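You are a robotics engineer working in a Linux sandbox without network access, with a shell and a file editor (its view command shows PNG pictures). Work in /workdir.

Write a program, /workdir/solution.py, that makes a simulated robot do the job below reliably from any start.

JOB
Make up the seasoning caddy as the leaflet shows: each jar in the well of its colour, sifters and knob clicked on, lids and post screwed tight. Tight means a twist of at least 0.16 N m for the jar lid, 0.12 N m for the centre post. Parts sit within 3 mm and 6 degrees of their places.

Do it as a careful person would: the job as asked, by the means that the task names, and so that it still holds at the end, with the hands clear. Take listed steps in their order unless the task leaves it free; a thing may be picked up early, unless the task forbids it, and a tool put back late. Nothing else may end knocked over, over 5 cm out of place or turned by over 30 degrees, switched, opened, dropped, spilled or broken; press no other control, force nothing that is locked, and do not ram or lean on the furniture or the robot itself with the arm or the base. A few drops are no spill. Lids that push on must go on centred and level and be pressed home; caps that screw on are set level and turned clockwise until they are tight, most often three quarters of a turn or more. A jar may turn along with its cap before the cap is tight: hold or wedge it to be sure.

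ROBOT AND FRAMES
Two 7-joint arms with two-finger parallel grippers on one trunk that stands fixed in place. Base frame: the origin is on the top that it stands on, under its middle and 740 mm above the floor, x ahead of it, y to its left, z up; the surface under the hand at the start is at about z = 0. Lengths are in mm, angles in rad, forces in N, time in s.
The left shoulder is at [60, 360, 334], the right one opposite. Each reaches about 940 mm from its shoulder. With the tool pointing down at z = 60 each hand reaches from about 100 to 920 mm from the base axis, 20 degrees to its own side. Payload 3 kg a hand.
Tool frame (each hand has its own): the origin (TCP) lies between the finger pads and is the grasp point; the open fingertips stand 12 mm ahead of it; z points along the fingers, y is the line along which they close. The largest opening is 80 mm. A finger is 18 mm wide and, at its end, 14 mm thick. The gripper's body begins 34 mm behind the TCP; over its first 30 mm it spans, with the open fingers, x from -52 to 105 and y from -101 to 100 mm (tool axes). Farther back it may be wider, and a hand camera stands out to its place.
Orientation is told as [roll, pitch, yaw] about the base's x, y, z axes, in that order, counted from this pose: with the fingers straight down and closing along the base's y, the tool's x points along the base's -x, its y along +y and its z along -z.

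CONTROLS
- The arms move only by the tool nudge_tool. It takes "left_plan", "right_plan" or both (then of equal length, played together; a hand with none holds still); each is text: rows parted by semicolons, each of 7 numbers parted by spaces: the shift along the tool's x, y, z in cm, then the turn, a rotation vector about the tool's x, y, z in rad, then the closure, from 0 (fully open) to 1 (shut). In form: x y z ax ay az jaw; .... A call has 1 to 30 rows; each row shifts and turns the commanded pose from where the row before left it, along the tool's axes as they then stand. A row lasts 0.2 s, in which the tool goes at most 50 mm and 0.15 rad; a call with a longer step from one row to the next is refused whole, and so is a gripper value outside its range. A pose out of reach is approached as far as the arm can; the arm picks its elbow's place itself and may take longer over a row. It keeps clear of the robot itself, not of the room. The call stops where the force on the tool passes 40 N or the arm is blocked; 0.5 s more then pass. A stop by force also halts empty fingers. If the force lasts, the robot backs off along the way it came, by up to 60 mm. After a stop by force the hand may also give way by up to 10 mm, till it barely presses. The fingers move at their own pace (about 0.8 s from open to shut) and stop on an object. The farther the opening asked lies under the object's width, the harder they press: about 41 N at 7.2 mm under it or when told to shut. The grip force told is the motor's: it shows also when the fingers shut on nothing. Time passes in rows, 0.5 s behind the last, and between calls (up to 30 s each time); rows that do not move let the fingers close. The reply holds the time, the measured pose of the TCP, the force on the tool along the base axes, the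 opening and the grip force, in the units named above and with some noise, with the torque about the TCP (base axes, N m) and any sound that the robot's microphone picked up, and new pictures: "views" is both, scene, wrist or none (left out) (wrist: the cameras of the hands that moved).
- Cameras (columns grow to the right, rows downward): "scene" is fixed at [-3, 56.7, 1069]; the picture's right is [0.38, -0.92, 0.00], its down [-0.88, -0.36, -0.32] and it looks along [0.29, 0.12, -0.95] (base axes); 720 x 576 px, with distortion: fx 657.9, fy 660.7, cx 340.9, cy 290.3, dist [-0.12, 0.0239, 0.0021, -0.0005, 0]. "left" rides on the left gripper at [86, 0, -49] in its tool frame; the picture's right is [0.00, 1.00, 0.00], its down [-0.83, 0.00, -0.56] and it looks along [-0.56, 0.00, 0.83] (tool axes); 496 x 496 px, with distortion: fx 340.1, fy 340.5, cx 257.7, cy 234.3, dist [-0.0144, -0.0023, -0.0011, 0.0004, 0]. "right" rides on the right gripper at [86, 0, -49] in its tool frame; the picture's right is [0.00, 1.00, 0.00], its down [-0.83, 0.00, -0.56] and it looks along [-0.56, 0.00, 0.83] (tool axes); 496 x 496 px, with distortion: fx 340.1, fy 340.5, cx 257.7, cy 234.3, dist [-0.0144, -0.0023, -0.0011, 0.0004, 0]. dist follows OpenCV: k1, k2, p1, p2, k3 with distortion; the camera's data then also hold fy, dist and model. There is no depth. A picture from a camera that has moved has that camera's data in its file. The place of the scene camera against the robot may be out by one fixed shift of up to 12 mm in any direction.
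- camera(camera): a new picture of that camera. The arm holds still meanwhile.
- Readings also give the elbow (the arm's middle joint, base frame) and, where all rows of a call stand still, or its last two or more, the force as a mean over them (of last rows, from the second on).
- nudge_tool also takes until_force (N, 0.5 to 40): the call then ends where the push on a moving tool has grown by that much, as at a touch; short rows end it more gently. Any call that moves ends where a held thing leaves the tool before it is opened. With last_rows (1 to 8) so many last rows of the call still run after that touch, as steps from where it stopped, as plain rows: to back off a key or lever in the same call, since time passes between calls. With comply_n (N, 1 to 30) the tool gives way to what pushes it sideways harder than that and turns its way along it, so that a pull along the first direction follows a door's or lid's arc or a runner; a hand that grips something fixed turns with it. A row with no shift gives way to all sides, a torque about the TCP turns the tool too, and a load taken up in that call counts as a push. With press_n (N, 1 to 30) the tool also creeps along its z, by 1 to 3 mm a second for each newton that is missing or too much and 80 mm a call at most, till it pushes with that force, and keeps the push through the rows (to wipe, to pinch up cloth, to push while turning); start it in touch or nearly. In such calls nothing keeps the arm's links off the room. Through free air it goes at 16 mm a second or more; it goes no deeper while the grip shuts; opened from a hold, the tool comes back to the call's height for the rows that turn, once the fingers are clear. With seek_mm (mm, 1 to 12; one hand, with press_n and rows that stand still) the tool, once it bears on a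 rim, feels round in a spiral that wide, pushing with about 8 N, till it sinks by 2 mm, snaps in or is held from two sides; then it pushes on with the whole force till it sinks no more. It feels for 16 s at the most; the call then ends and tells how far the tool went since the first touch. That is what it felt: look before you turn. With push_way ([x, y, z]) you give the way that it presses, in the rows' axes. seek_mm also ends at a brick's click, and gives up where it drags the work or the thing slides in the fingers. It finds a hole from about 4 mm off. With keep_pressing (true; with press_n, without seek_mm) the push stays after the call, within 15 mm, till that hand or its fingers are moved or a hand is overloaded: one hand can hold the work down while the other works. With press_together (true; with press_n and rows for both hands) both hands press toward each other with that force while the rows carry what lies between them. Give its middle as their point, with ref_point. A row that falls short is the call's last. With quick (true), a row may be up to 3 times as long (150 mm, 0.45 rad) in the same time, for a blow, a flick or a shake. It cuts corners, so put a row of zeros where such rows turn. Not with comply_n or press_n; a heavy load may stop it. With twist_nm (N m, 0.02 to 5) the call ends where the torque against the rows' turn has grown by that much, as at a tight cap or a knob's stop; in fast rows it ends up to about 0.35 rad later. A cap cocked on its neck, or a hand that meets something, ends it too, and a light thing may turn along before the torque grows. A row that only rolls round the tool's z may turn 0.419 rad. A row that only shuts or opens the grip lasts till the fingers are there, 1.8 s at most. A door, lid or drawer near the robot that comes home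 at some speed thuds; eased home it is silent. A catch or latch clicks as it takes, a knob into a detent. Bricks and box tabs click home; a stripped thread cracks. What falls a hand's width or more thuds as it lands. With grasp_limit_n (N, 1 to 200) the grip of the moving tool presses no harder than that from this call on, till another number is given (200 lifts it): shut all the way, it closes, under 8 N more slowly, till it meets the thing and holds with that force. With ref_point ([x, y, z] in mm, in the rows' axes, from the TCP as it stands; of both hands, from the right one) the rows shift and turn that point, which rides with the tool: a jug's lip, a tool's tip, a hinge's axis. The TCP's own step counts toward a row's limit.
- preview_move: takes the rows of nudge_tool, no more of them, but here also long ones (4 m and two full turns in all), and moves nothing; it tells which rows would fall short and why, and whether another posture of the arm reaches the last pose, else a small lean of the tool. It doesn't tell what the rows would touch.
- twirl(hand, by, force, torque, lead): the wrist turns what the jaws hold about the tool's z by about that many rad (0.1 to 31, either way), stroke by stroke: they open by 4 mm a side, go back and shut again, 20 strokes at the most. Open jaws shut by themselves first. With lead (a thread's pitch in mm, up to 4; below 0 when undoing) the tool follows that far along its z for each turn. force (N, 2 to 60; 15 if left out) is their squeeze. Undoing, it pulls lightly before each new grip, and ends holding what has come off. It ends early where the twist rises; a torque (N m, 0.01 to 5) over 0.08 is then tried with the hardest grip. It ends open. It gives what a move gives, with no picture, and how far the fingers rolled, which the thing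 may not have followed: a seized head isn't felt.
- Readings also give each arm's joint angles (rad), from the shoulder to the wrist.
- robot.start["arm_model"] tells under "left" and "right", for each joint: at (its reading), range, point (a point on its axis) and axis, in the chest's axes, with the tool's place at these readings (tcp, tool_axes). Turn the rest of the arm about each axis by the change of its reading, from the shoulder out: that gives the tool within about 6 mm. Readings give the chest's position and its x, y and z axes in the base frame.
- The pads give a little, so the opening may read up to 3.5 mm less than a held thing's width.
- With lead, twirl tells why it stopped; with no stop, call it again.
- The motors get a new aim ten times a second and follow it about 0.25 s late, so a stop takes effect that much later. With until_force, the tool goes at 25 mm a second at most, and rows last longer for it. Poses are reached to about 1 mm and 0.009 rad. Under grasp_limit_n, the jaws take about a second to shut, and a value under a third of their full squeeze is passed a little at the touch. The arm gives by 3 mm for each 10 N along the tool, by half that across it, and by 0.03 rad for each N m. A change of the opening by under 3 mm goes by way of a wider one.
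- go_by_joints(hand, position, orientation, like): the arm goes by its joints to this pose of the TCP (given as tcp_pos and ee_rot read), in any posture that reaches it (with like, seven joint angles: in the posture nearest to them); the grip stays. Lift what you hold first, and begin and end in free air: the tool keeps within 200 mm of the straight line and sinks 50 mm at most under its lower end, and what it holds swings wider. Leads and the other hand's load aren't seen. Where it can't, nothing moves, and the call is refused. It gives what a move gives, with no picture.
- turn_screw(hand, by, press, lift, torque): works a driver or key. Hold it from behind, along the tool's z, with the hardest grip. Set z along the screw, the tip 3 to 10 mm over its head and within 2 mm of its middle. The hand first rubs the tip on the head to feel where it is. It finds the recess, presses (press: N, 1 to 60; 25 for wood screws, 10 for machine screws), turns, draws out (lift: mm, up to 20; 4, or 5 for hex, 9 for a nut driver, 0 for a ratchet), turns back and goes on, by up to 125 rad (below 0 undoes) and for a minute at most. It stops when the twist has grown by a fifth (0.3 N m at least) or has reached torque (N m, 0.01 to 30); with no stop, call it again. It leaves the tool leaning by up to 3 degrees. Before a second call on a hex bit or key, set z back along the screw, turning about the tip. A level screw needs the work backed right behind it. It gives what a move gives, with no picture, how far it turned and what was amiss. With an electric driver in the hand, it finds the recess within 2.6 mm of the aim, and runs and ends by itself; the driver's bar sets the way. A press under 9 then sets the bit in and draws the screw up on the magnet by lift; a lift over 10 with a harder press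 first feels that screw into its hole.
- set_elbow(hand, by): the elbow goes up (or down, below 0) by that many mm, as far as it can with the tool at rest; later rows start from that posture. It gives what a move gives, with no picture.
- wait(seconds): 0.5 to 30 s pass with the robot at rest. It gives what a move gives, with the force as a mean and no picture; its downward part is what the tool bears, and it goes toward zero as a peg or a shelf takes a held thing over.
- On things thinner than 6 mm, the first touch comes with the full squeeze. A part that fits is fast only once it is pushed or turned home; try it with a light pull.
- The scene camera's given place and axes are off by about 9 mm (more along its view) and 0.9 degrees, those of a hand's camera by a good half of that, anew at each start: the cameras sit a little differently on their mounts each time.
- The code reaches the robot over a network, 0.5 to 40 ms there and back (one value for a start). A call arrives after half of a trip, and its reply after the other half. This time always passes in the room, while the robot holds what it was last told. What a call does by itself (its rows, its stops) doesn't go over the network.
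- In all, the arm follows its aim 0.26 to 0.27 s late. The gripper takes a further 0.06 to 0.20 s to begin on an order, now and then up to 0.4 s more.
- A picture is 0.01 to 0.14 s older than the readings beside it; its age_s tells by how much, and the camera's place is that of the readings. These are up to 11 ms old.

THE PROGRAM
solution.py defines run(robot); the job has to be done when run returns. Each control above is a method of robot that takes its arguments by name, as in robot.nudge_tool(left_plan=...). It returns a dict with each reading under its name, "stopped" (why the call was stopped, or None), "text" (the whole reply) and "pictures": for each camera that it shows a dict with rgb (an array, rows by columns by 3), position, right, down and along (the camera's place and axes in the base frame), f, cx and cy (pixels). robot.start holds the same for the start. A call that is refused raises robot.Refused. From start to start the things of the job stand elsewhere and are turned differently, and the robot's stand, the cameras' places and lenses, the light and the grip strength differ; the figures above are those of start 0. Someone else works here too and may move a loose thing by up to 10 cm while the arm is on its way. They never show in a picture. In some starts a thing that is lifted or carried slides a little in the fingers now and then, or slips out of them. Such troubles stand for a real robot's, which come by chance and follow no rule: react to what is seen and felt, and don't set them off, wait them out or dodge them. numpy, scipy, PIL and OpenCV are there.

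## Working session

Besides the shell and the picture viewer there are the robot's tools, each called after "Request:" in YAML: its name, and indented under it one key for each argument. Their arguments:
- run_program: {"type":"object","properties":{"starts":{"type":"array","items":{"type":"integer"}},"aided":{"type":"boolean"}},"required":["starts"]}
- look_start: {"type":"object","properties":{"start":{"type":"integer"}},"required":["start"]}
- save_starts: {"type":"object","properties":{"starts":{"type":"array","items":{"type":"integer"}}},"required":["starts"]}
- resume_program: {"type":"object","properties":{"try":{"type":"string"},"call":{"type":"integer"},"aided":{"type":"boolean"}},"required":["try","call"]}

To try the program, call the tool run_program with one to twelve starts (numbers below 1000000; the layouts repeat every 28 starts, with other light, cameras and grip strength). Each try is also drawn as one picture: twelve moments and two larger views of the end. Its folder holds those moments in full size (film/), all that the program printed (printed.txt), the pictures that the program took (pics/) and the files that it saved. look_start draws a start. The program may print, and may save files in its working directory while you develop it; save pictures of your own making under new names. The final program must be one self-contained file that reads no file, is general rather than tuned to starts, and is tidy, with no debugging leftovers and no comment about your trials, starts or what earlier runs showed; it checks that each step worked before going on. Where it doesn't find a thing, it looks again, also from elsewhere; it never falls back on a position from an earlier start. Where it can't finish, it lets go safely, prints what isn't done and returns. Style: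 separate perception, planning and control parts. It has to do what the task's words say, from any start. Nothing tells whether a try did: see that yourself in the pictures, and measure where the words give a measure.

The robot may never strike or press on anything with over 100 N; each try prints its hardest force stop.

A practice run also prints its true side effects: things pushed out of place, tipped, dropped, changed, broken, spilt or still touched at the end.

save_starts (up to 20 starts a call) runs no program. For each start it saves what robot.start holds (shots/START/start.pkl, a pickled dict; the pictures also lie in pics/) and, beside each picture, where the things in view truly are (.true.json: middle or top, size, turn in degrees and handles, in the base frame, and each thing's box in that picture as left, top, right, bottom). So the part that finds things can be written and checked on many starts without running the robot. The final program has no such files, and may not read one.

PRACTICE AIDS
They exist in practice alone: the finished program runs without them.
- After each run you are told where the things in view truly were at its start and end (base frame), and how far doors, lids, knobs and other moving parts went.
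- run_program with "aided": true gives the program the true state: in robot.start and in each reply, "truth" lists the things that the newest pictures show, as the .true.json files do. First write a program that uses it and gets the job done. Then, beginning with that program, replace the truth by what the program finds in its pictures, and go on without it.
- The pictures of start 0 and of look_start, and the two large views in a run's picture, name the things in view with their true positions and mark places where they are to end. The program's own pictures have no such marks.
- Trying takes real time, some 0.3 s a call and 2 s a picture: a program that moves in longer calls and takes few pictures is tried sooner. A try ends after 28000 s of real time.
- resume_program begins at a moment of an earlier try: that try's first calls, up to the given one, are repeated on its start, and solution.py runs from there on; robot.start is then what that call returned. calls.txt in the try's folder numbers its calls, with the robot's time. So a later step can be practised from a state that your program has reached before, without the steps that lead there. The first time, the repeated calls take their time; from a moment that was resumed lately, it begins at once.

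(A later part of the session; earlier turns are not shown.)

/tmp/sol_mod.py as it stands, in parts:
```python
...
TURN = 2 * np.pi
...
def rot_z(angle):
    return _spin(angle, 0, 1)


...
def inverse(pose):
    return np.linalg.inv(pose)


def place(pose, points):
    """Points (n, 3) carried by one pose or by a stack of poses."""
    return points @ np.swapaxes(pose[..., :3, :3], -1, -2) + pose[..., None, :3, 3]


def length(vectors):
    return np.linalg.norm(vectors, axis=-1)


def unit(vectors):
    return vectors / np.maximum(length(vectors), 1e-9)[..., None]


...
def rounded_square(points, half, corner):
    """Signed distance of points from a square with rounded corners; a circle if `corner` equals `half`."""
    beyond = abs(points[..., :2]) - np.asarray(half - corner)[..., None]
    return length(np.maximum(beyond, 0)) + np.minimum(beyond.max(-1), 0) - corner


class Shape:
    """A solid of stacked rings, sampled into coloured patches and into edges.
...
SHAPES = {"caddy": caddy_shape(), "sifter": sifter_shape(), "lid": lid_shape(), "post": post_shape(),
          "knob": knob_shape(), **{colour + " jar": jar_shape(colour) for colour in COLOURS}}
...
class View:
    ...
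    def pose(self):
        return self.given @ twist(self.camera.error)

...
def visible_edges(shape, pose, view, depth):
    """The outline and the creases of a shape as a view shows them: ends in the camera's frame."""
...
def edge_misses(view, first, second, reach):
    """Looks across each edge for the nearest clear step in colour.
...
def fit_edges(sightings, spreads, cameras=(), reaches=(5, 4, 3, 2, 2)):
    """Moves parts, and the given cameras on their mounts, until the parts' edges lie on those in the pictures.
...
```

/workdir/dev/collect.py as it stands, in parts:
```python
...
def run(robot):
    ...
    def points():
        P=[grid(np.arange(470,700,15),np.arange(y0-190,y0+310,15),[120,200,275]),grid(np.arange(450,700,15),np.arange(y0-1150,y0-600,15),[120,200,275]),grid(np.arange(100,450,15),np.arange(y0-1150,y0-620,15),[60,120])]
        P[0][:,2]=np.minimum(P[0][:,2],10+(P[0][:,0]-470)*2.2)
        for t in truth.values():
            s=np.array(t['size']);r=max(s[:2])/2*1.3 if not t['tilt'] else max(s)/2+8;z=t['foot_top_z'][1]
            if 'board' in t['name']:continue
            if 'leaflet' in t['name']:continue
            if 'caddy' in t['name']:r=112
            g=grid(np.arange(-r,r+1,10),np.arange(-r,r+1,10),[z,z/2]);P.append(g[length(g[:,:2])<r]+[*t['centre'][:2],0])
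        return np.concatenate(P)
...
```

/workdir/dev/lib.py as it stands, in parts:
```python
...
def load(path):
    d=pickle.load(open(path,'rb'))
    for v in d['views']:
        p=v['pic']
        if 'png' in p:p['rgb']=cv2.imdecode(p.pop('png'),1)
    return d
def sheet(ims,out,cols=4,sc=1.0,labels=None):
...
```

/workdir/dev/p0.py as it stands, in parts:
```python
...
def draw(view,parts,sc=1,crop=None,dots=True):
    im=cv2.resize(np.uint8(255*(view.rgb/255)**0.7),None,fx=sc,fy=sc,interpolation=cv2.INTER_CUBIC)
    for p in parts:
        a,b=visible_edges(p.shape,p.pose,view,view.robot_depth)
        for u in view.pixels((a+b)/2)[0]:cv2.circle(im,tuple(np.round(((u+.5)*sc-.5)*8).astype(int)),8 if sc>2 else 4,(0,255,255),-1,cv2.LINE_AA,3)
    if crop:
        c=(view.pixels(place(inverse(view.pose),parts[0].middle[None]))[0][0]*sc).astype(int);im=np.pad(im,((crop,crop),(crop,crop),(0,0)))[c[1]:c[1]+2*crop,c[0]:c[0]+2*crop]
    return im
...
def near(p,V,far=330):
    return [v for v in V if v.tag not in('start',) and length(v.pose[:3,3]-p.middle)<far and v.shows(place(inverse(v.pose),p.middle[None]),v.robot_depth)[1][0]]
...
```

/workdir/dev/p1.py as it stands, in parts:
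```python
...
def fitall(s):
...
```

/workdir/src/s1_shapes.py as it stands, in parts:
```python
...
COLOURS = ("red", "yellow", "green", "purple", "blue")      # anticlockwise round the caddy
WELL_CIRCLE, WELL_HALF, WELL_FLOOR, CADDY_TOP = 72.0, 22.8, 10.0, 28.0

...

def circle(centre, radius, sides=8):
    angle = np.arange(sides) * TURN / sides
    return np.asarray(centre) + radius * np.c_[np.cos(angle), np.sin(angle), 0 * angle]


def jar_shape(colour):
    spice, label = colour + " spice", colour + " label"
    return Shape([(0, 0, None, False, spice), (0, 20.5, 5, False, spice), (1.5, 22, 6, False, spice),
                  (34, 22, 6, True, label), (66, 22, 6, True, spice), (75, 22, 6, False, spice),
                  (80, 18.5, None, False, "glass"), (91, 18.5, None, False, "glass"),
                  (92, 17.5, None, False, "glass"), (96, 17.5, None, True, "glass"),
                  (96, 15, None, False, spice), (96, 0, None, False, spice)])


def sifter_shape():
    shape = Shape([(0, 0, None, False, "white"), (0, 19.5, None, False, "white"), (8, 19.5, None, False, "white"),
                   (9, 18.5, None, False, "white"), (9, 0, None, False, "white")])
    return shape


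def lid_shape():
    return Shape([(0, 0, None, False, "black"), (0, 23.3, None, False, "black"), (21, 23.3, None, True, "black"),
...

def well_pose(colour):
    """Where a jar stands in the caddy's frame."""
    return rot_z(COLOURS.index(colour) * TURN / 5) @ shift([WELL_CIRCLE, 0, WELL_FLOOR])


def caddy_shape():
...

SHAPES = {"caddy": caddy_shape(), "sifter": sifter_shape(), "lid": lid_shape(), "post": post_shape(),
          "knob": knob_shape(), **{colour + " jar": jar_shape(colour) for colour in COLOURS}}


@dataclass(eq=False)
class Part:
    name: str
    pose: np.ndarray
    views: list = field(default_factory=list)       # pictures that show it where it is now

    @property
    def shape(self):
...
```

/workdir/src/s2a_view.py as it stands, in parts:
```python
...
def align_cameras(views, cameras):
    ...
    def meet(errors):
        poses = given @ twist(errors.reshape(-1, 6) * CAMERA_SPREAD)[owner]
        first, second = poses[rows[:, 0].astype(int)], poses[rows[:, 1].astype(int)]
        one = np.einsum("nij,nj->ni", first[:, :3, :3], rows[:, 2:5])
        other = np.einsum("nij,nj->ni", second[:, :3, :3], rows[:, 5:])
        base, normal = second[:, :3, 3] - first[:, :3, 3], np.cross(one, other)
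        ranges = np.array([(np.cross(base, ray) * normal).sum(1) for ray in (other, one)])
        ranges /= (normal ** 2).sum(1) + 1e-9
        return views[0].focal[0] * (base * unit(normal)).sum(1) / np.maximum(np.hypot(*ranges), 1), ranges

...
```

View /workdir/dev/m.jpg

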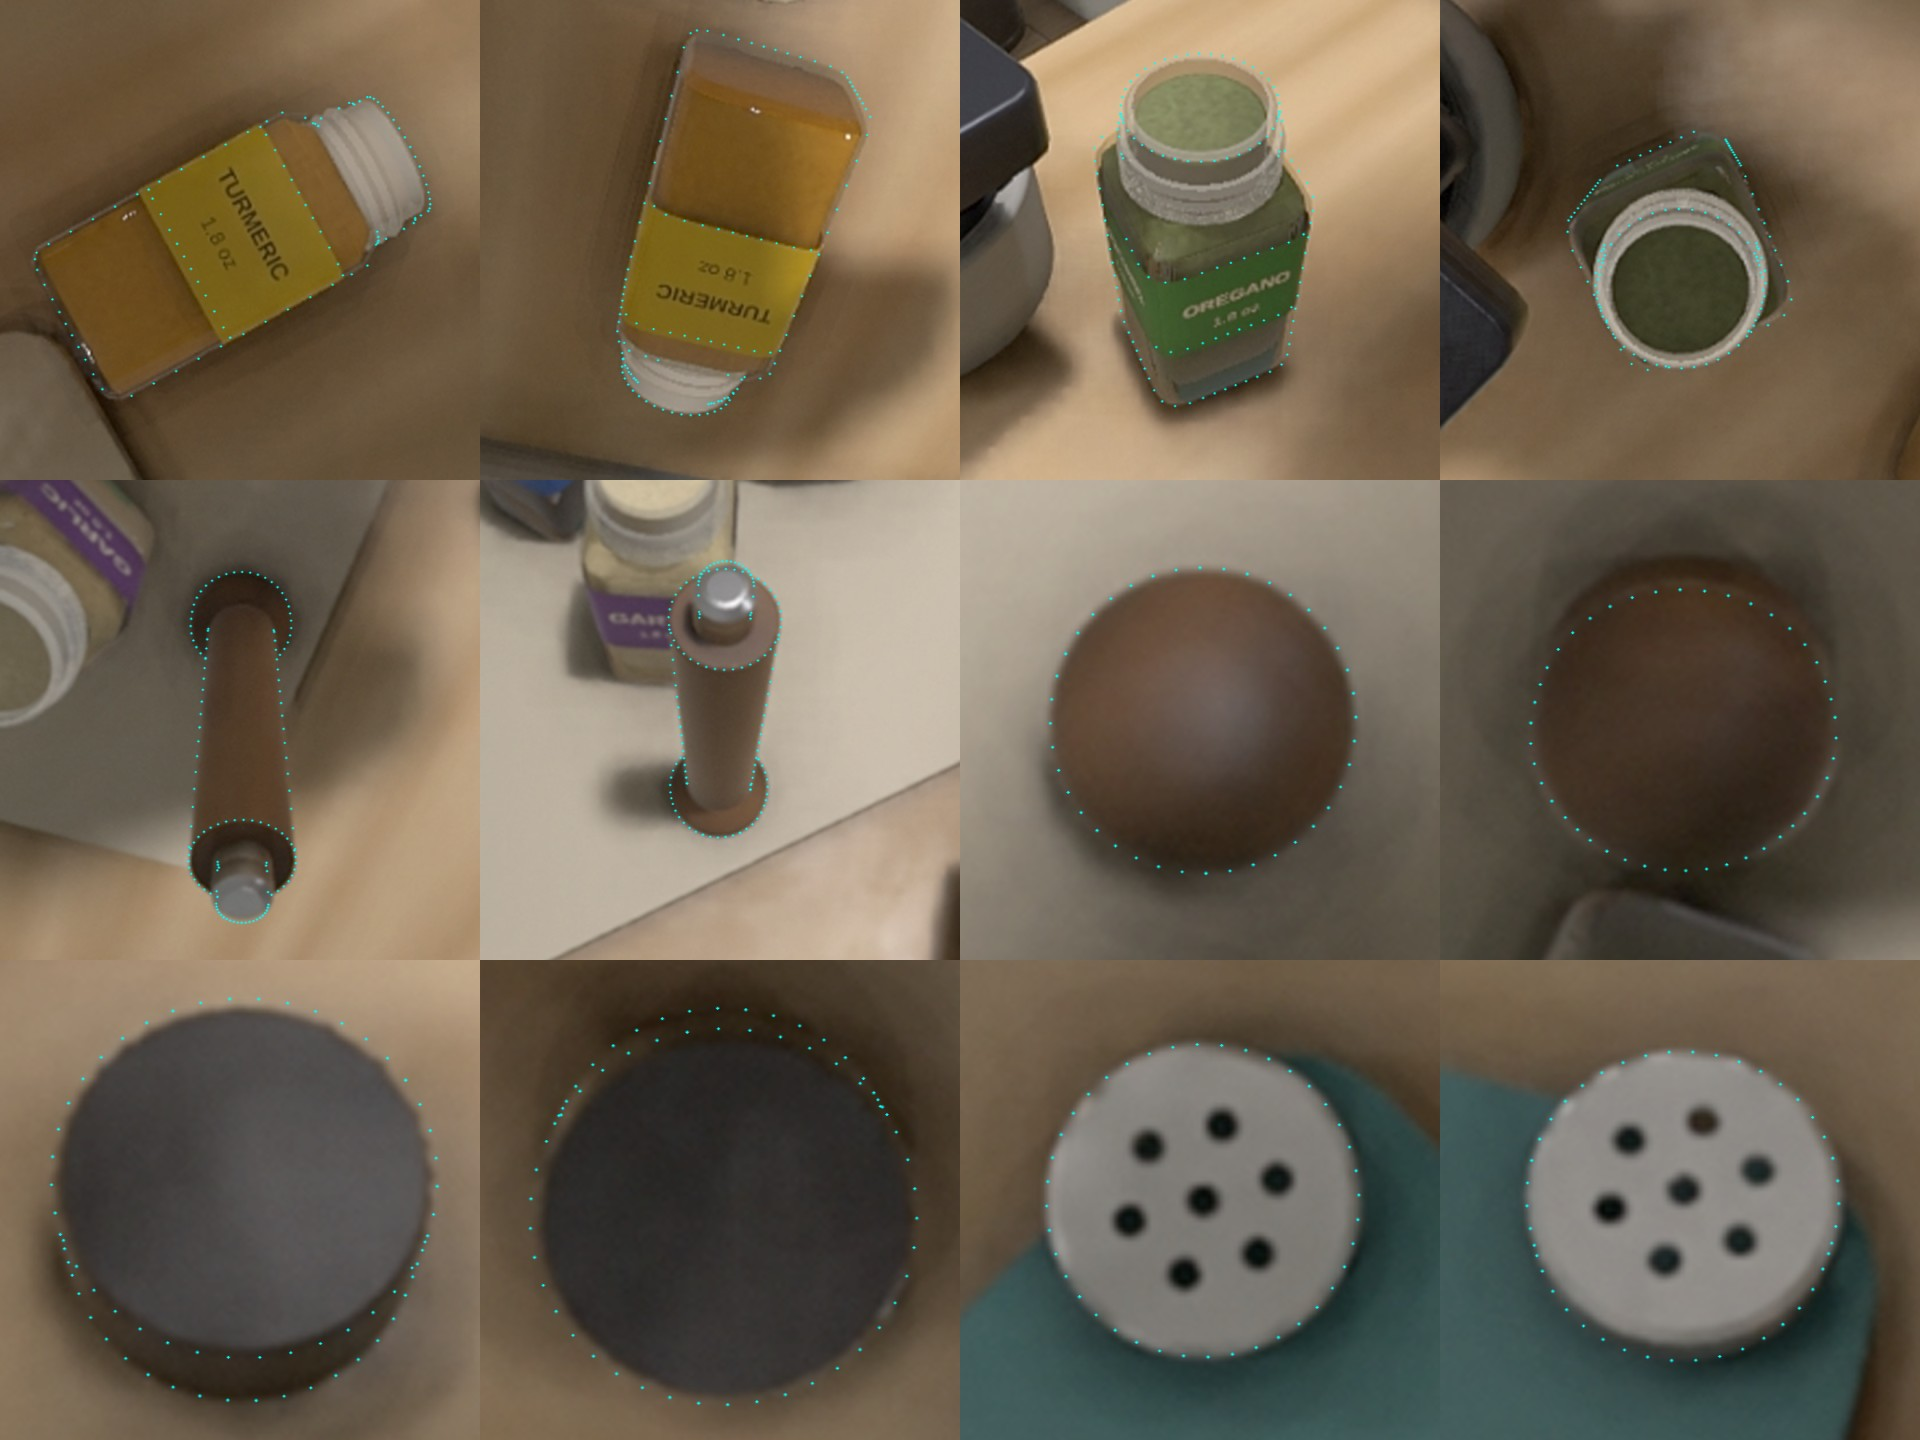

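```bash
cd /workdir; cat dev/ctl0.py | sed -n 1,30p | cut -c1-170; python3 - <<'E'
from dev.p0 import *
import pickle
L=pickle.load(open('runs/010_start17/log.pkl','rb'))
print(type(L),len(L),type(L[0]), L[0] if len(str(L[0]))<300 else str(L[0])[:300])
E
```

```text
import numpy as np,time,pickle
from kin import *
np.set_printoptions(precision=3,suppress=True,linewidth=170)
class C:
    def __init__(s,robot):
        s.r=robot;s.st=robot.start;s.log=[];s.cmd={}
        for h in['left','right']: s.sync(h)
        s.jaw={h:(0 if s.st[h+'_opening']>75 else 1) for h in s.cmd}
    def pose(s,h): return np.array(s.st[h+'_tcp_pos']),rot_of(s.st[h+'_ee_rot'])
    def q(s,h): return np.array(s.st[h+'_joint angles'])
    def sync(s,h): s.cmd[h]=s.pose(h)
    def rows(s,h,p,R,jaw,step=45,astep=0.14,hold=0):
        p0,Ra=s.cmd[h];rv=Rot.from_matrix(Ra.T@R).as_rotvec();p=np.array(p,float)
        n=int(max(np.linalg.norm(p-p0)/step,np.linalg.norm(rv)/astep))+1
        rows=[];Rc=Ra
        for i in range(n):
            rows.append([*(Rc.T@(p-p0)/n/10),*(rv/n),jaw]);Rc=Rc@Rot.from_rotvec(rv/n).as_matrix()
        rows+=[[0]*6+[jaw]]*hold
        return ';'.join(' '.join(f'{v:.5f}' for v in r) for r in rows)
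    def show(s,tag,h,res,dt=0):
        base=('time','left_','right_','chest')
        extra=[l for l in res['text'].split('\n') if not l.startswith(base) and 'joints allow' not in l and not l.startswith('pictures')]
        p,R=s.pose(h);pc,Rc=s.cmd[h]
        print(f"[{tag}] t={s.st['time']} real={dt:.1f} {h} p={p} e={np.array(s.st[h+'_ee_rot'])} err={p-pc} {Rot.from_matrix(R@Rc.T).as_rotvec()} F={s.st[h+'_contact_forc
    def call(s,tag,h,name,**k):
        t=time.time()
        try: res=getattr(s.r,name)(**k)
        except s.r.Refused as e:
            print(f'[{tag}] REFUSED',e);return None
        s.log.append((tag,name,k,{a:b for a,b in res.items()}))
<class 'list'> 63 <class 'tuple'> ('goto', 'go_by_joints', {'hand': 'right', 'position': [300.0, -560.0, 400.0], 'orientation': [0.0, 0.0, -0.5], 'like': [-0.682186506261182, -0.7967722860396733, -0.009829492174056043, 2.596697299765544, -0.007217720652099079, 1.3416492531074447, -0.18741810584958252]}, {'stopped': None, 'text': 'ti
```

```bash
cd /workdir; python3 - <<'E'
from dev.p0 import *
ims=[];lab=[]
for f in ('010_start17','007_start19','006_start19'):
  L=pickle.load(open(f'runs/{f}/log.pkl','rb'))
  for i,(tag,name,k,r) in enumerate(L):
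    for h,p in r.get('pictures',{}).items():
        if h!='scene' and r[h+'_opening']<60:ims.append(p['rgb']);lab.append(f'{f[:3]}:{i} {h} {r[h+"_opening"]} z{r[h+"_tcp_pos"][2]}')
print(lab)
ims=ims[:7];lab=lab[:7]
for s in FILES:
    d=load(FILES[s])
    for v in d['views']:
        if 'knob' in v['tag'] and v['pic']['along'][2]>-0.9 and len(ims)<15:ims.append(cv2.resize(np.uint8(255*(v['pic']['rgb'][154:274,198:318]/255)**.6),(496,496),interpolation=cv2.INTER_CUBIC));lab.append(str(s))
sheet(ims,'dev/m.jpg',5,.75,lab)
E
```

```text
Traceback (most recent call last):
  File "<stdin>", line 7, in <module>
KeyError: 'left_opening'
```

View /workdir/dev/m.jpg

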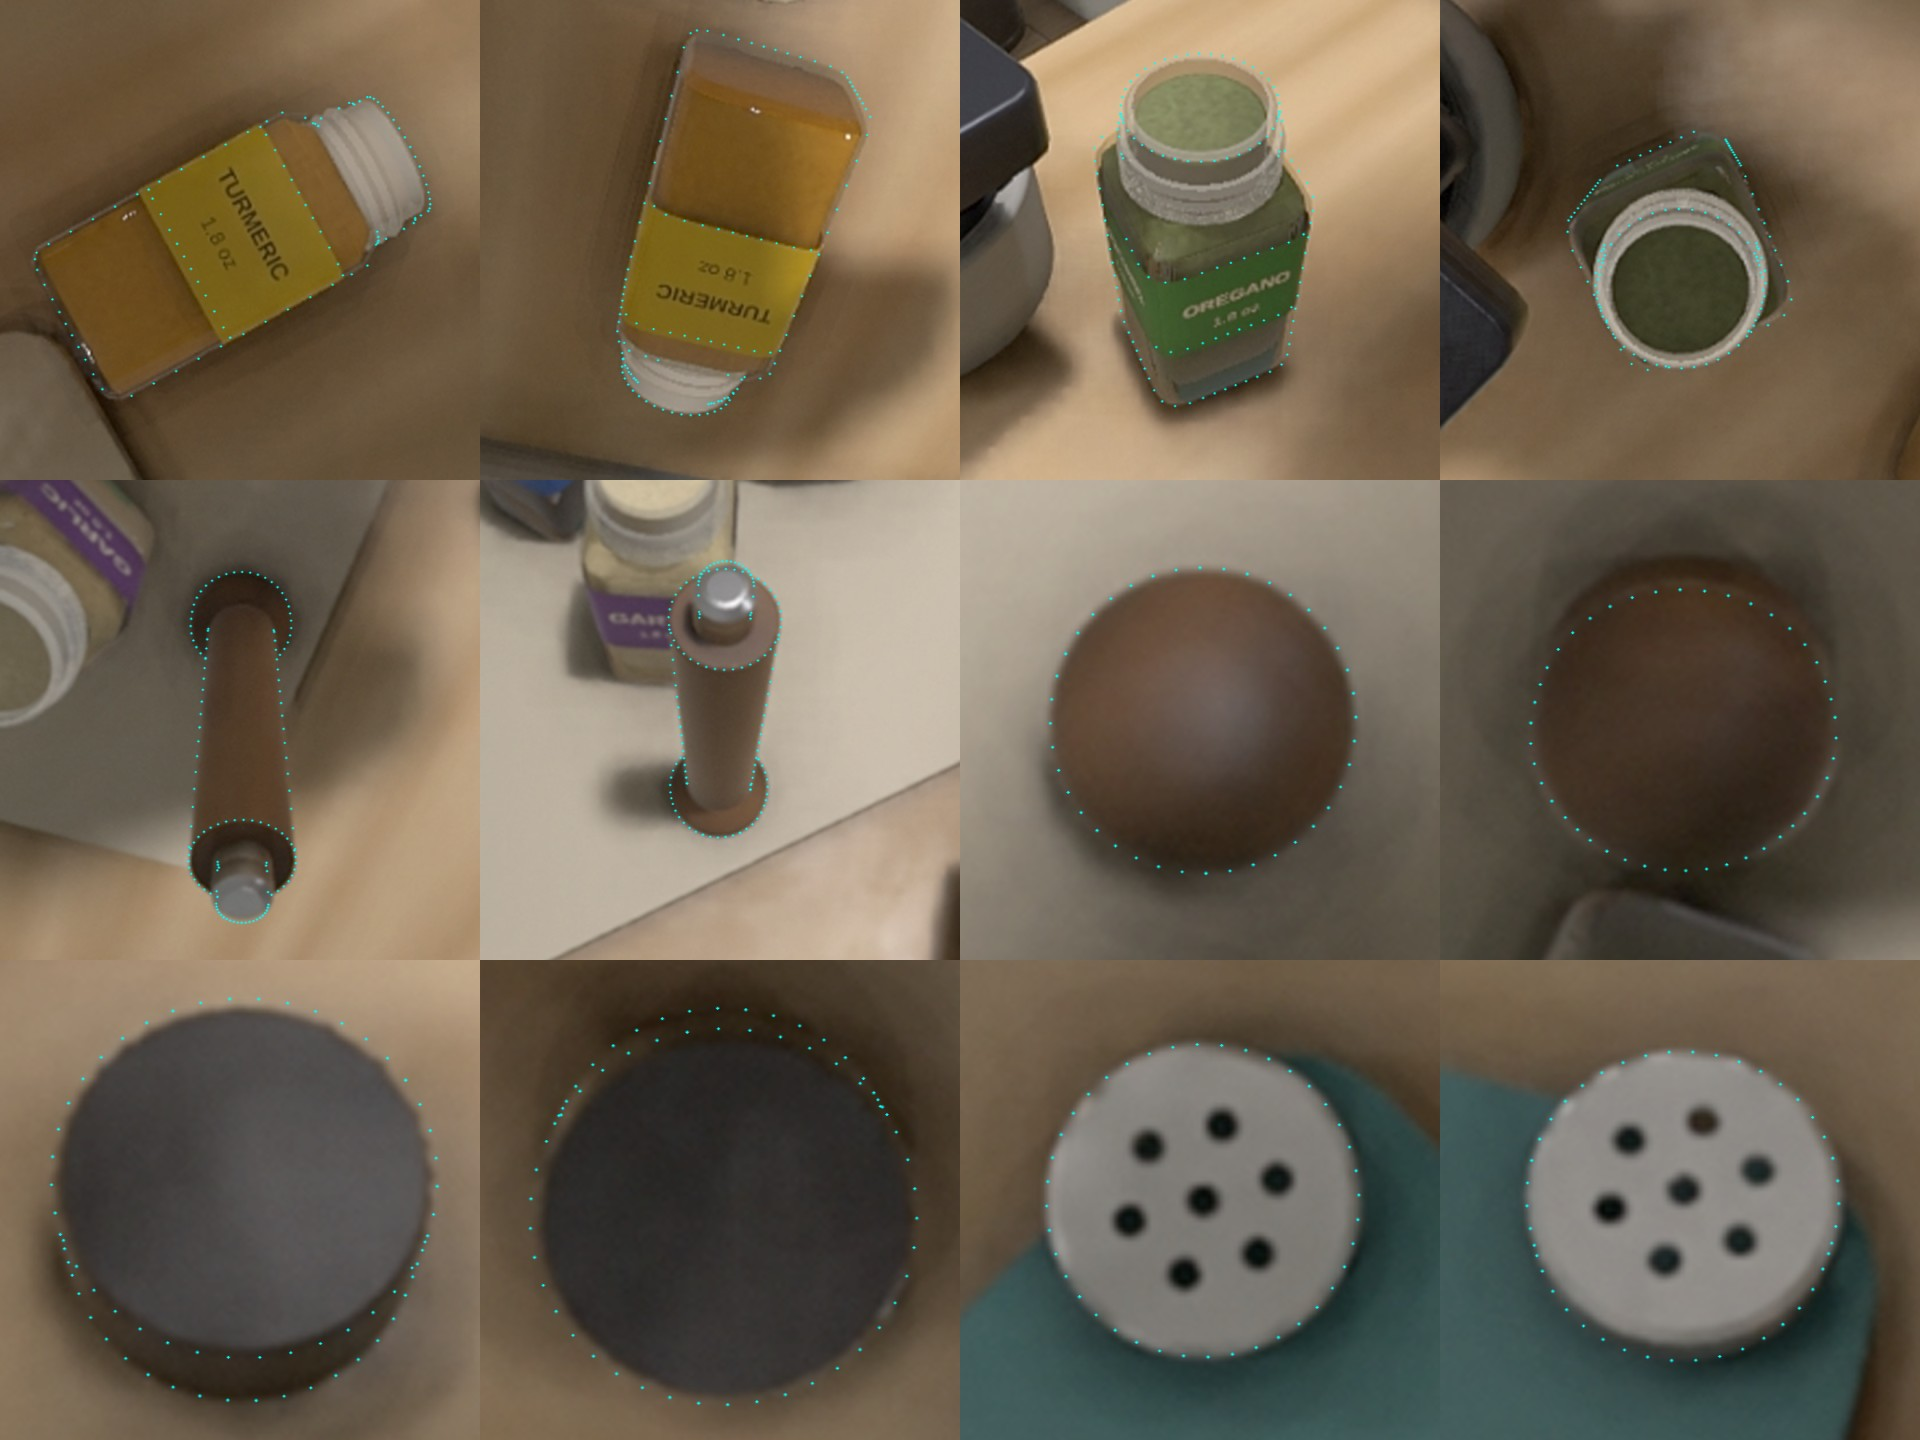

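```bash
cd /workdir; python3 - <<'E'
from dev.p0 import *
ims=[];lab=[]
for f in ('010_start17','007_start19','006_start19'):
  L=pickle.load(open(f'runs/{f}/log.pkl','rb'));st=None
  for i,(tag,name,k,r) in enumerate(L):
    if 'left_opening' in r:st=r
    for h,p in r.get('pictures',{}).items():
        if h!='scene' and st and st[h+'_opening']<60:ims.append(p['rgb']);lab.append(f'{f[:3]}:{i} {h} {st[h+"_opening"]} z{st[h+"_tcp_pos"][2]}')
print(lab)
k=np.linspace(0,len(ims)-1,min(8,len(ims))).astype(int);ims=[ims[i] for i in k];lab=[lab[i] for i in k]
for s in FILES:
    d=load(FILES[s])
    for v in d['views']:
        if 'knob' in v['tag'] and v['pic']['along'][2]>-0.9 and len(ims)<15:ims.append(cv2.resize(np.uint8(255*(v['pic']['rgb'][154:274,198:318]/255)**.6),(496,496),interpolation=cv2.INTER_CUBIC));lab.append(str(s))
sheet(ims,'dev/m2.jpg',5,.7,lab)
E
```

```text
['010:9 left 21.2 z143.2', '010:45 left 37.0 z26.8', '010:46 left 37.0 z228.7', '010:49 left 37.0 z190.5', '010:59 left 37.0 z173.2', '007:6 right 43.5 z74.0', '007:7 right 43.5 z133.0', '007:14 right 43.5 z99.7', '007:15 right 43.5 z76.0', '007:17 right 59.5 z166.9', '007:25 right 45.5 z22.9', '007:26 right 45.5 z81.9', '007:36 left 56.3 z97.2', '007:42 left 56.3 z22.7', '007:43 left 37.7 z22.6', '007:44 left 37.7 z133.5', '007:49 left 37.7 z134.2', '007:54 left 37.7 z116.8', '007:55 left 37.7 z113.1', '007:56 left 37.5 z112.6', '007:57 left 37.5 z112.3', '007:59 left 56.3 z154.2', '007:66 left 46.0 z141.4', '007:71 left 46.0 z140.9', '007:76 left 46.0 z124.1', '007:77 left 46.0 z110.2']
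```

View /workdir/dev/m2.jpg

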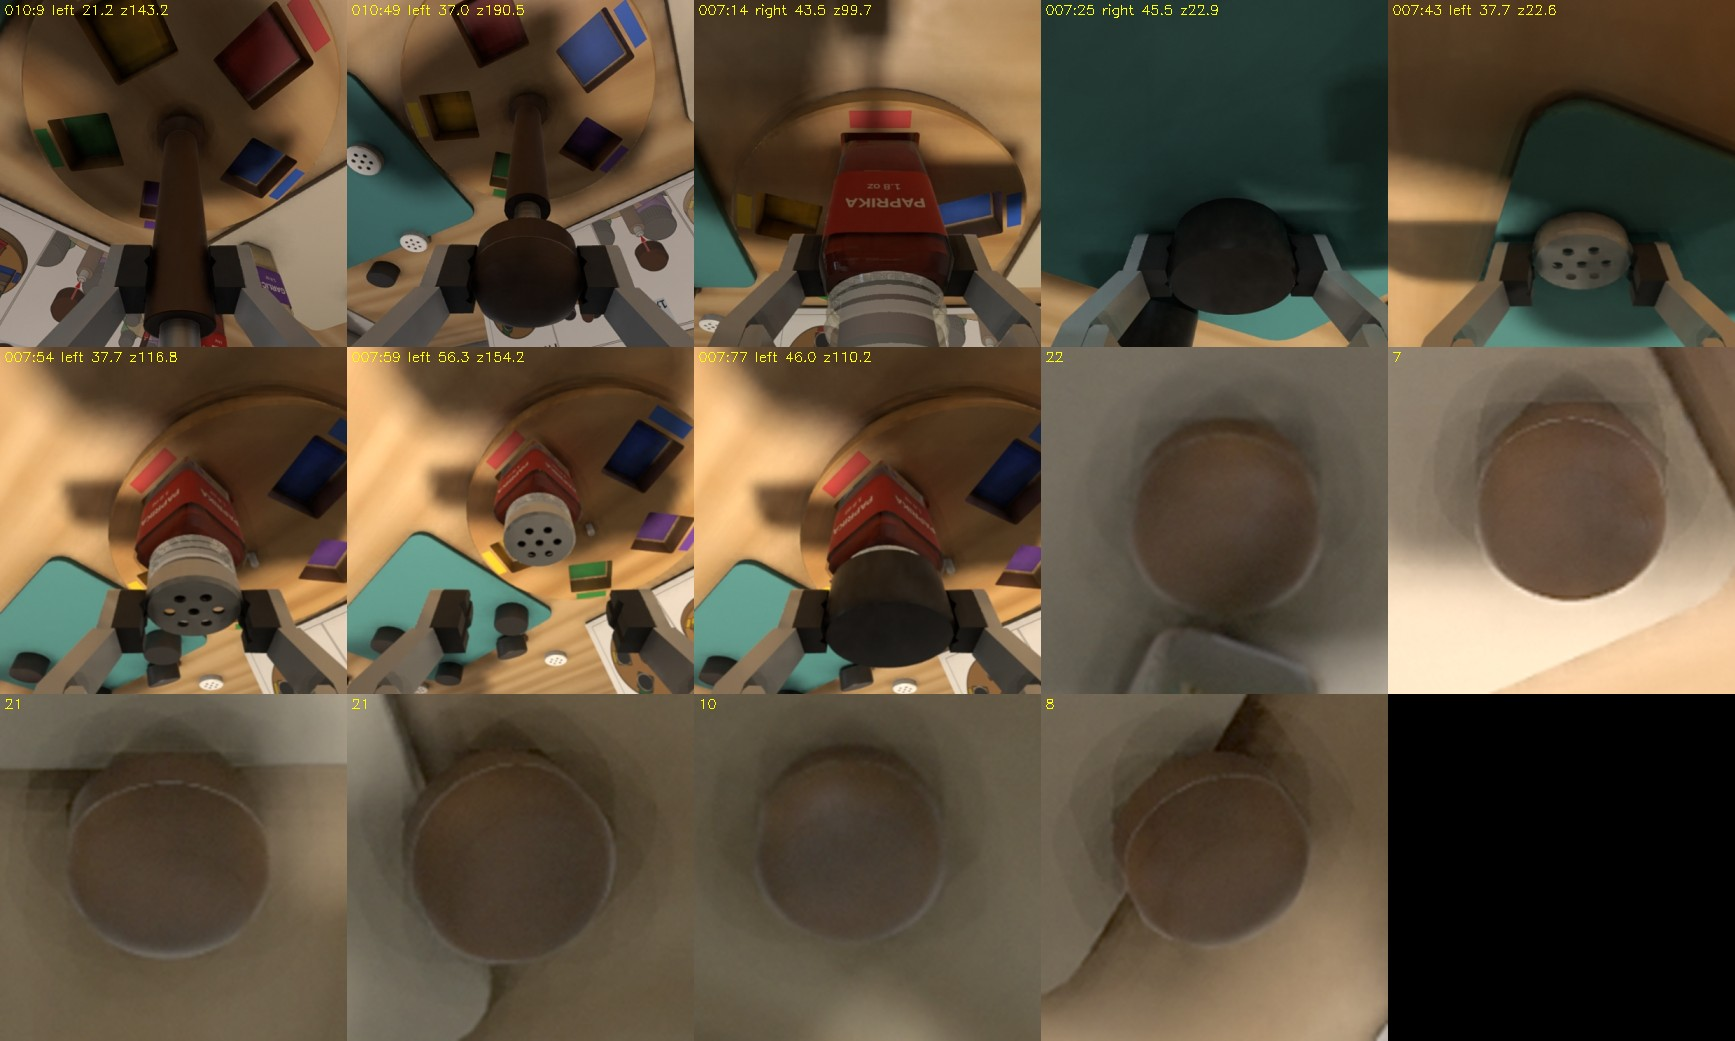

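```bash
cd /workdir; cat > dev/p2.py <<'E'
import dev.lib as lib
from dev.p1 import *
R={'lid':[(0,0,None,False),(0,22.8,None,False),(20.5,22.6,None,True),(20.5,0,None,False)],
'sifter':[(0,0,None,False),(0,19.3,None,False),(7.5,19.3,None,False),(9,18.3,None,False),(9,0,None,False)],
'post':[(0,0,None,False),(0,17,None,False),(6,17,None,False),(8,11,None,False),(126,11,None,True),(126,5.2,None,False),(137,5.2,None,False),(137,0,None,False)],
'knob':[(0,0,None,False),(0,15,None,False),(12,18.7,None,False),(16,19,None,False),(20,17.7,None,False),(24,14.5,None,False),(27,9.5,None,False),(28.6,4,None,False),(29,0,None,False)],
'jar':[(0,0,None,False),(0,20.5,5,False),(1.5,22,5,False),(36,22,5,True),(68,22,5,True),(75,22,5,False),(81,18,None,False),(83,18.7,None,False),(89,18.7,None,False),(90,17,None,False),(95.5,17,None,True),(95.5,15,None,False),(95.5,0,None,False)]}
R={k:[list(r) for r in v] for k,v in R.items()}
def build():
    for k,v in R.items():
        for n in SHAPES:
            if n.split()[-1]==k:SHAPES[n]=Shape([(*r,'x') for r in v])
build()
D=[fitall(s) for s in(0,3,8,10,18,21,22,27)]
for it in range(4):
    A={k:[] for k in R};cadr=[]
    for d,cams,V,P in D:
        use=[p for p in P if p.views and p.sup>0.45 and not 0<p.t['tilt']<60]
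        for p in use:
            if not p.t['tilt']:p.pose[2,3]=p.t['foot_top_z'][0]
        S={p:[(v,v.robot_depth) for v in near(p,V,420)] for p in use}
        fit_edges(S,{p:np.diag([3,3,0.5 if p.t['tilt'] else 0,0,0,.1]) for p in use},cams.values(),(3,2))
        for p in use:
            for v in p.views:
                a,b=visible_edges(p.shape,p.pose,v,v.robot_depth)
                if not len(a):continue
                m,sl,mi,w,c=edge_misses(v,a,b,3);T=inverse(p.pose)@v.pose;m=place(T,m);sl=sl@T[:3,:3].T
                if p.kind=='caddy':
                    k=np.round(np.arctan2(m[:,1],m[:,0])/(TURN/5));Q=rot_z(-k*TURN/5)[:,:3,:3];m=np.einsum('nij,nj->ni',Q,m);sl=np.einsum('nij,nj->ni',Q,sl)
                    cadr.append(np.c_[m,sl,mi,w*c]);continue
                rr=np.array([r[:2] for r in R[p.kind]],float);sq=np.array([r[2] is not None for r in R[p.kind]])
                rad=length(m[:,:2]);out=m[:,:2]/rad[:,None]
                if p.kind=='jar':
                    body=m[:,2]<77;rad=np.where(body,22+rounded_square(m,22,5),rad);o2=unit(np.maximum(abs(m[:,:2])-17,0))*np.sign(m[:,:2]);out=np.where(body[:,None],o2,out)
                q=np.c_[m[:,2],rad];seg=rr[1:]-rr[:-1];t=np.clip(((q[:,None]-rr[:-1])*seg).sum(2)/(seg**2).sum(1),0,1)
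                j=length(q[:,None]-rr[:-1]-t[...,None]*seg).argmin(1);t=t[np.arange(len(j)),j]
                row=np.zeros((len(j),len(rr),2));g=np.c_[sl[:,2],(sl[:,:2]*out).sum(1)];i=np.arange(len(j))
                row[i,j]=g*(1-t)[:,None];row[i,j+1]+=g*t[:,None]
                A[p.kind].append(np.c_[row.reshape(len(j),-1),mi,w*c/(1+(mi/1.0)**2)])
    for k in R:
        M=np.concatenate(A[k]);J=M[:,:-2];w=M[:,-1];n=len(R[k])
        reg=np.full((n,2),30.);reg[:2,0]=1e9;reg[0,1]=reg[-1,1]=1e9
        if k=='knob':reg[:,0]=1e9;reg[:,1]=10;reg[0,1]=reg[-1,1]=1e9
        x=np.linalg.solve(J.T@(J*w[:,None])+np.diag(reg.ravel()),J.T@(w*M[:,-2])).reshape(-1,2)*1.3
        for r,dx in zip(R[k],x):r[0]+=dx[0];r[1]+=dx[1] if r[1] else 0
        for i in range(1,n):R[k][i][0]=max(R[k][i][0],R[k][i-1][0])
        R[k][-1][0]=R[k][-2][0] if k!='knob' else 29
        if it==3:print(k,[(round(float(r[0]),1),round(float(r[1]),2)) for r in R[k]],(J**2).T.dot(w).reshape(-1,2).round(-1)[:,1])
    build()
M=np.concatenate(cadr)
for nm,k,ax in(('in',abs(M[:,0]-49.2)<.1,0),('out',abs(M[:,0]-94.8)<.1,0),('tabin',abs(M[:,0]-98)<.1,0),('tabout',abs(M[:,0]-108)<.1,0),('side+',abs(M[:,1]-22.8)<.1,1),('side-',abs(M[:,1]+22.8)<.1,1),('tab+',(abs(M[:,1]-17)<.1)&(M[:,0]>98.1)&(M[:,0]<107.9),1),('tab-',(abs(M[:,1]+17)<.1)&(M[:,0]>98.1)&(M[:,0]<107.9),1)):
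    J=M[k][:,[3+ax,5]];w=M[k,7]/(1+M[k,6]**2);print(nm,np.linalg.solve(J.T@(J*w[:,None]),J.T@(w*M[k,6])),np.std(M[k,6]).round(2))
for d,cams,V,P in D:
    e=np.array([p.pose[:2,3]-p.t['centre'][:2] for p in P if p.views and not p.t['tilt'] and p.sup>.45]);print(np.median(e,0),e.std(0),len(e))
E
time python3 -m dev.p2
```

```text
lid [(-0.0, 0.0), (-0.0, 23.5), (20.6, 22.25), (20.6, 0.0)] [    0.  9770. 20150.     0.]
sifter [(-0.0, 0.0), (-0.0, 19.16), (7.3, 19.42), (8.5, 18.59), (8.5, 0.0)] [    0.  5310. 10440.   840.     0.]
post [(0.0, 0.0), (0.0, 16.94), (6.0, 16.93), (8.2, 10.97), (125.0, 10.84), (126.0, 6.14), (135.3, 5.84), (135.3, 0.0)] [   0.  350.  260.  510. 2240.  160.  560.    0.]
knob [(0.0, 0.0), (0.0, 15.97), (12.0, 18.96), (16.0, 19.01), (20.0, 18.32), (24.0, 16.35), (27.0, 9.51), (28.6, 4.0), (29.0, 0.0)] [  0.  70. 140. 330. 230. 110.   0.   0.   0.]
jar [(0.0, 0.0), (0.0, 19.84), (1.5, 21.3), (32.0, 21.86), (66.0, 21.97), (74.2, 21.01), (80.9, 18.22), (82.3, 19.7), (87.6, 19.03), (90.3, 17.29), (95.1, 17.04), (96.0, 15.17), (96.0, 0.0)] [    0.   120.  2810.  3970.  6340.  2720.   110.  4690.  3130.  1250. 10550.    20.     0.]
in [-0.02 -0.23] 0.49
out [ 0.14 -0.22] 0.55
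tabin [ 0.09 -0.1 ] 0.54
tabout [0.1  0.02] 0.63
side+ [ 0.07 -0.22] 0.49
side- [-0.06 -0.22] 0.52
tab+ [ 0.01 -0.03] 0.49
tab- [-0.01 -0.04] 0.5
[ 0.2  -0.08] [0.32 0.18] 14
[-0.1   0.03] [0.25 0.21] 12
[ 0.08 -0.88] [0.29 0.24] 16
[-0.36  0.21] [0.23 0.36] 16
[-0.39  0.27] [0.21 0.32] 13
[-0.16 -0.49] [0.34 0.48] 15
[ 0.07 -0.53] [0.2  0.39] 18
[0.14 0.18] [0.38 0.32] 14
real	1m19.899s
user	1m41.624s
sys	0m9.046s
```

```bash
cd /workdir; python3 - <<'E'
import re
s=open('src/s1_shapes.py').read()
a=s.index('def circle(');b=s.index('def well_pose')
s=s[:a]+'''def jar_shape(colour):
    spice, label = colour + " spice", colour + " label"
    return Shape([(0, 0, None, False, spice), (0, 20, 4, False, spice), (1.5, 21.6, 5, False, spice),
                  (34, 21.9, 5, True, label), (66.5, 21.9, 5, True, spice), (74, 21.3, 5, False, spice),
                  (81, 18.2, None, False, "glass"), (82.3, 19.5, None, False, "glass"),
                  (87.6, 19.1, None, False, "glass"), (90.3, 17.2, None, False, "glass"),
                  (95.4, 17.1, None, True, "glass"), (95.4, 15, None, False, spice), (95.4, 0, None, False, spice)])


def turned_shape(material, *profile, sharp=(), top=()):
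    """A round solid from pairs of height and radius; `sharp` names creases, `top` adds a steel end."""
    rings = [(z, radius, None, index in sharp, material) for index, (z, radius) in enumerate(profile)]
    return Shape(rings + [(z, radius, None, False, "steel") for z, radius in top])


'''+s[b:]
a=s.index('SHAPES = ');b=s.index('@dataclass(eq=False)\nclass Part')
s=s[:a]+'''SHAPES = {
    "caddy": caddy_shape(),
    "sifter": turned_shape("white", (0, 0), (0, 19.2), (7.3, 19.4), (8.6, 18.6), (8.6, 0)),
    "lid": turned_shape("black", (0, 0), (0, 23.5), (20.6, 22.3), (20.6, 0), sharp=[2]),
    "post": turned_shape("brown", (0, 0), (0, 17), (6, 17), (8.2, 11), (125.3, 10.9), sharp=[4],
                         top=[(125.3, 6), (135.5, 5.9), (136.5, 4.5), (136.5, 0)]),
    "knob": turned_shape("brown", (0, 0), (0, 16), (12, 19), (16, 19), (20, 18.2), (24, 15.5), (27, 9.5), (29, 0)),
    **{colour + " jar": jar_shape(colour) for colour in COLOURS}}


'''+s[b:]
s=s.replace("10.0, 28.0","10.0, 27.9")
open('src/s1_shapes.py','w').write(s)
E
cat > dev/p3.py <<'E'
from dev.p1 import *
ims=[]
for s,names,sc,cr in((8,['yellow jar','green jar'],3,260),(27,['purple jar','post'],3,260),(10,['red jar','blue jar'],3,260)):
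    d,cams,V,P=fitall(s)
    for n in names:
        p=[p for p in P if p.name==n]
        if not p:continue
        p=p[0];print(n,p.middle-p.t['centre'],p.sup)
        vs=[v for v in p.views if v.tag.endswith(str(p.t['centre']))]
        for v in vs[:2]:ims.append(cv2.resize(draw(v,[p],sc,cr+70),(450,450),interpolation=cv2.INTER_AREA))
sheet(ims,'dev/m.jpg',4)
E
python3 -m dev.p3
```

```text
yellow jar [-0.13 -1.39 -1.7 ] 0.7380246512325305
green jar [-0.51 -0.86 -0.86] 0.8540497900000434
purple jar [ 0.51  0.74 -0.41] 0.6906312337977589
post [-0.23 -0.55 -0.65] 0.9393350122684767
red jar [ 0.12  0.74 -1.07] 0.6949639043471629
blue jar [-0.15  0.69 -0.75] 0.6478278706501931
```

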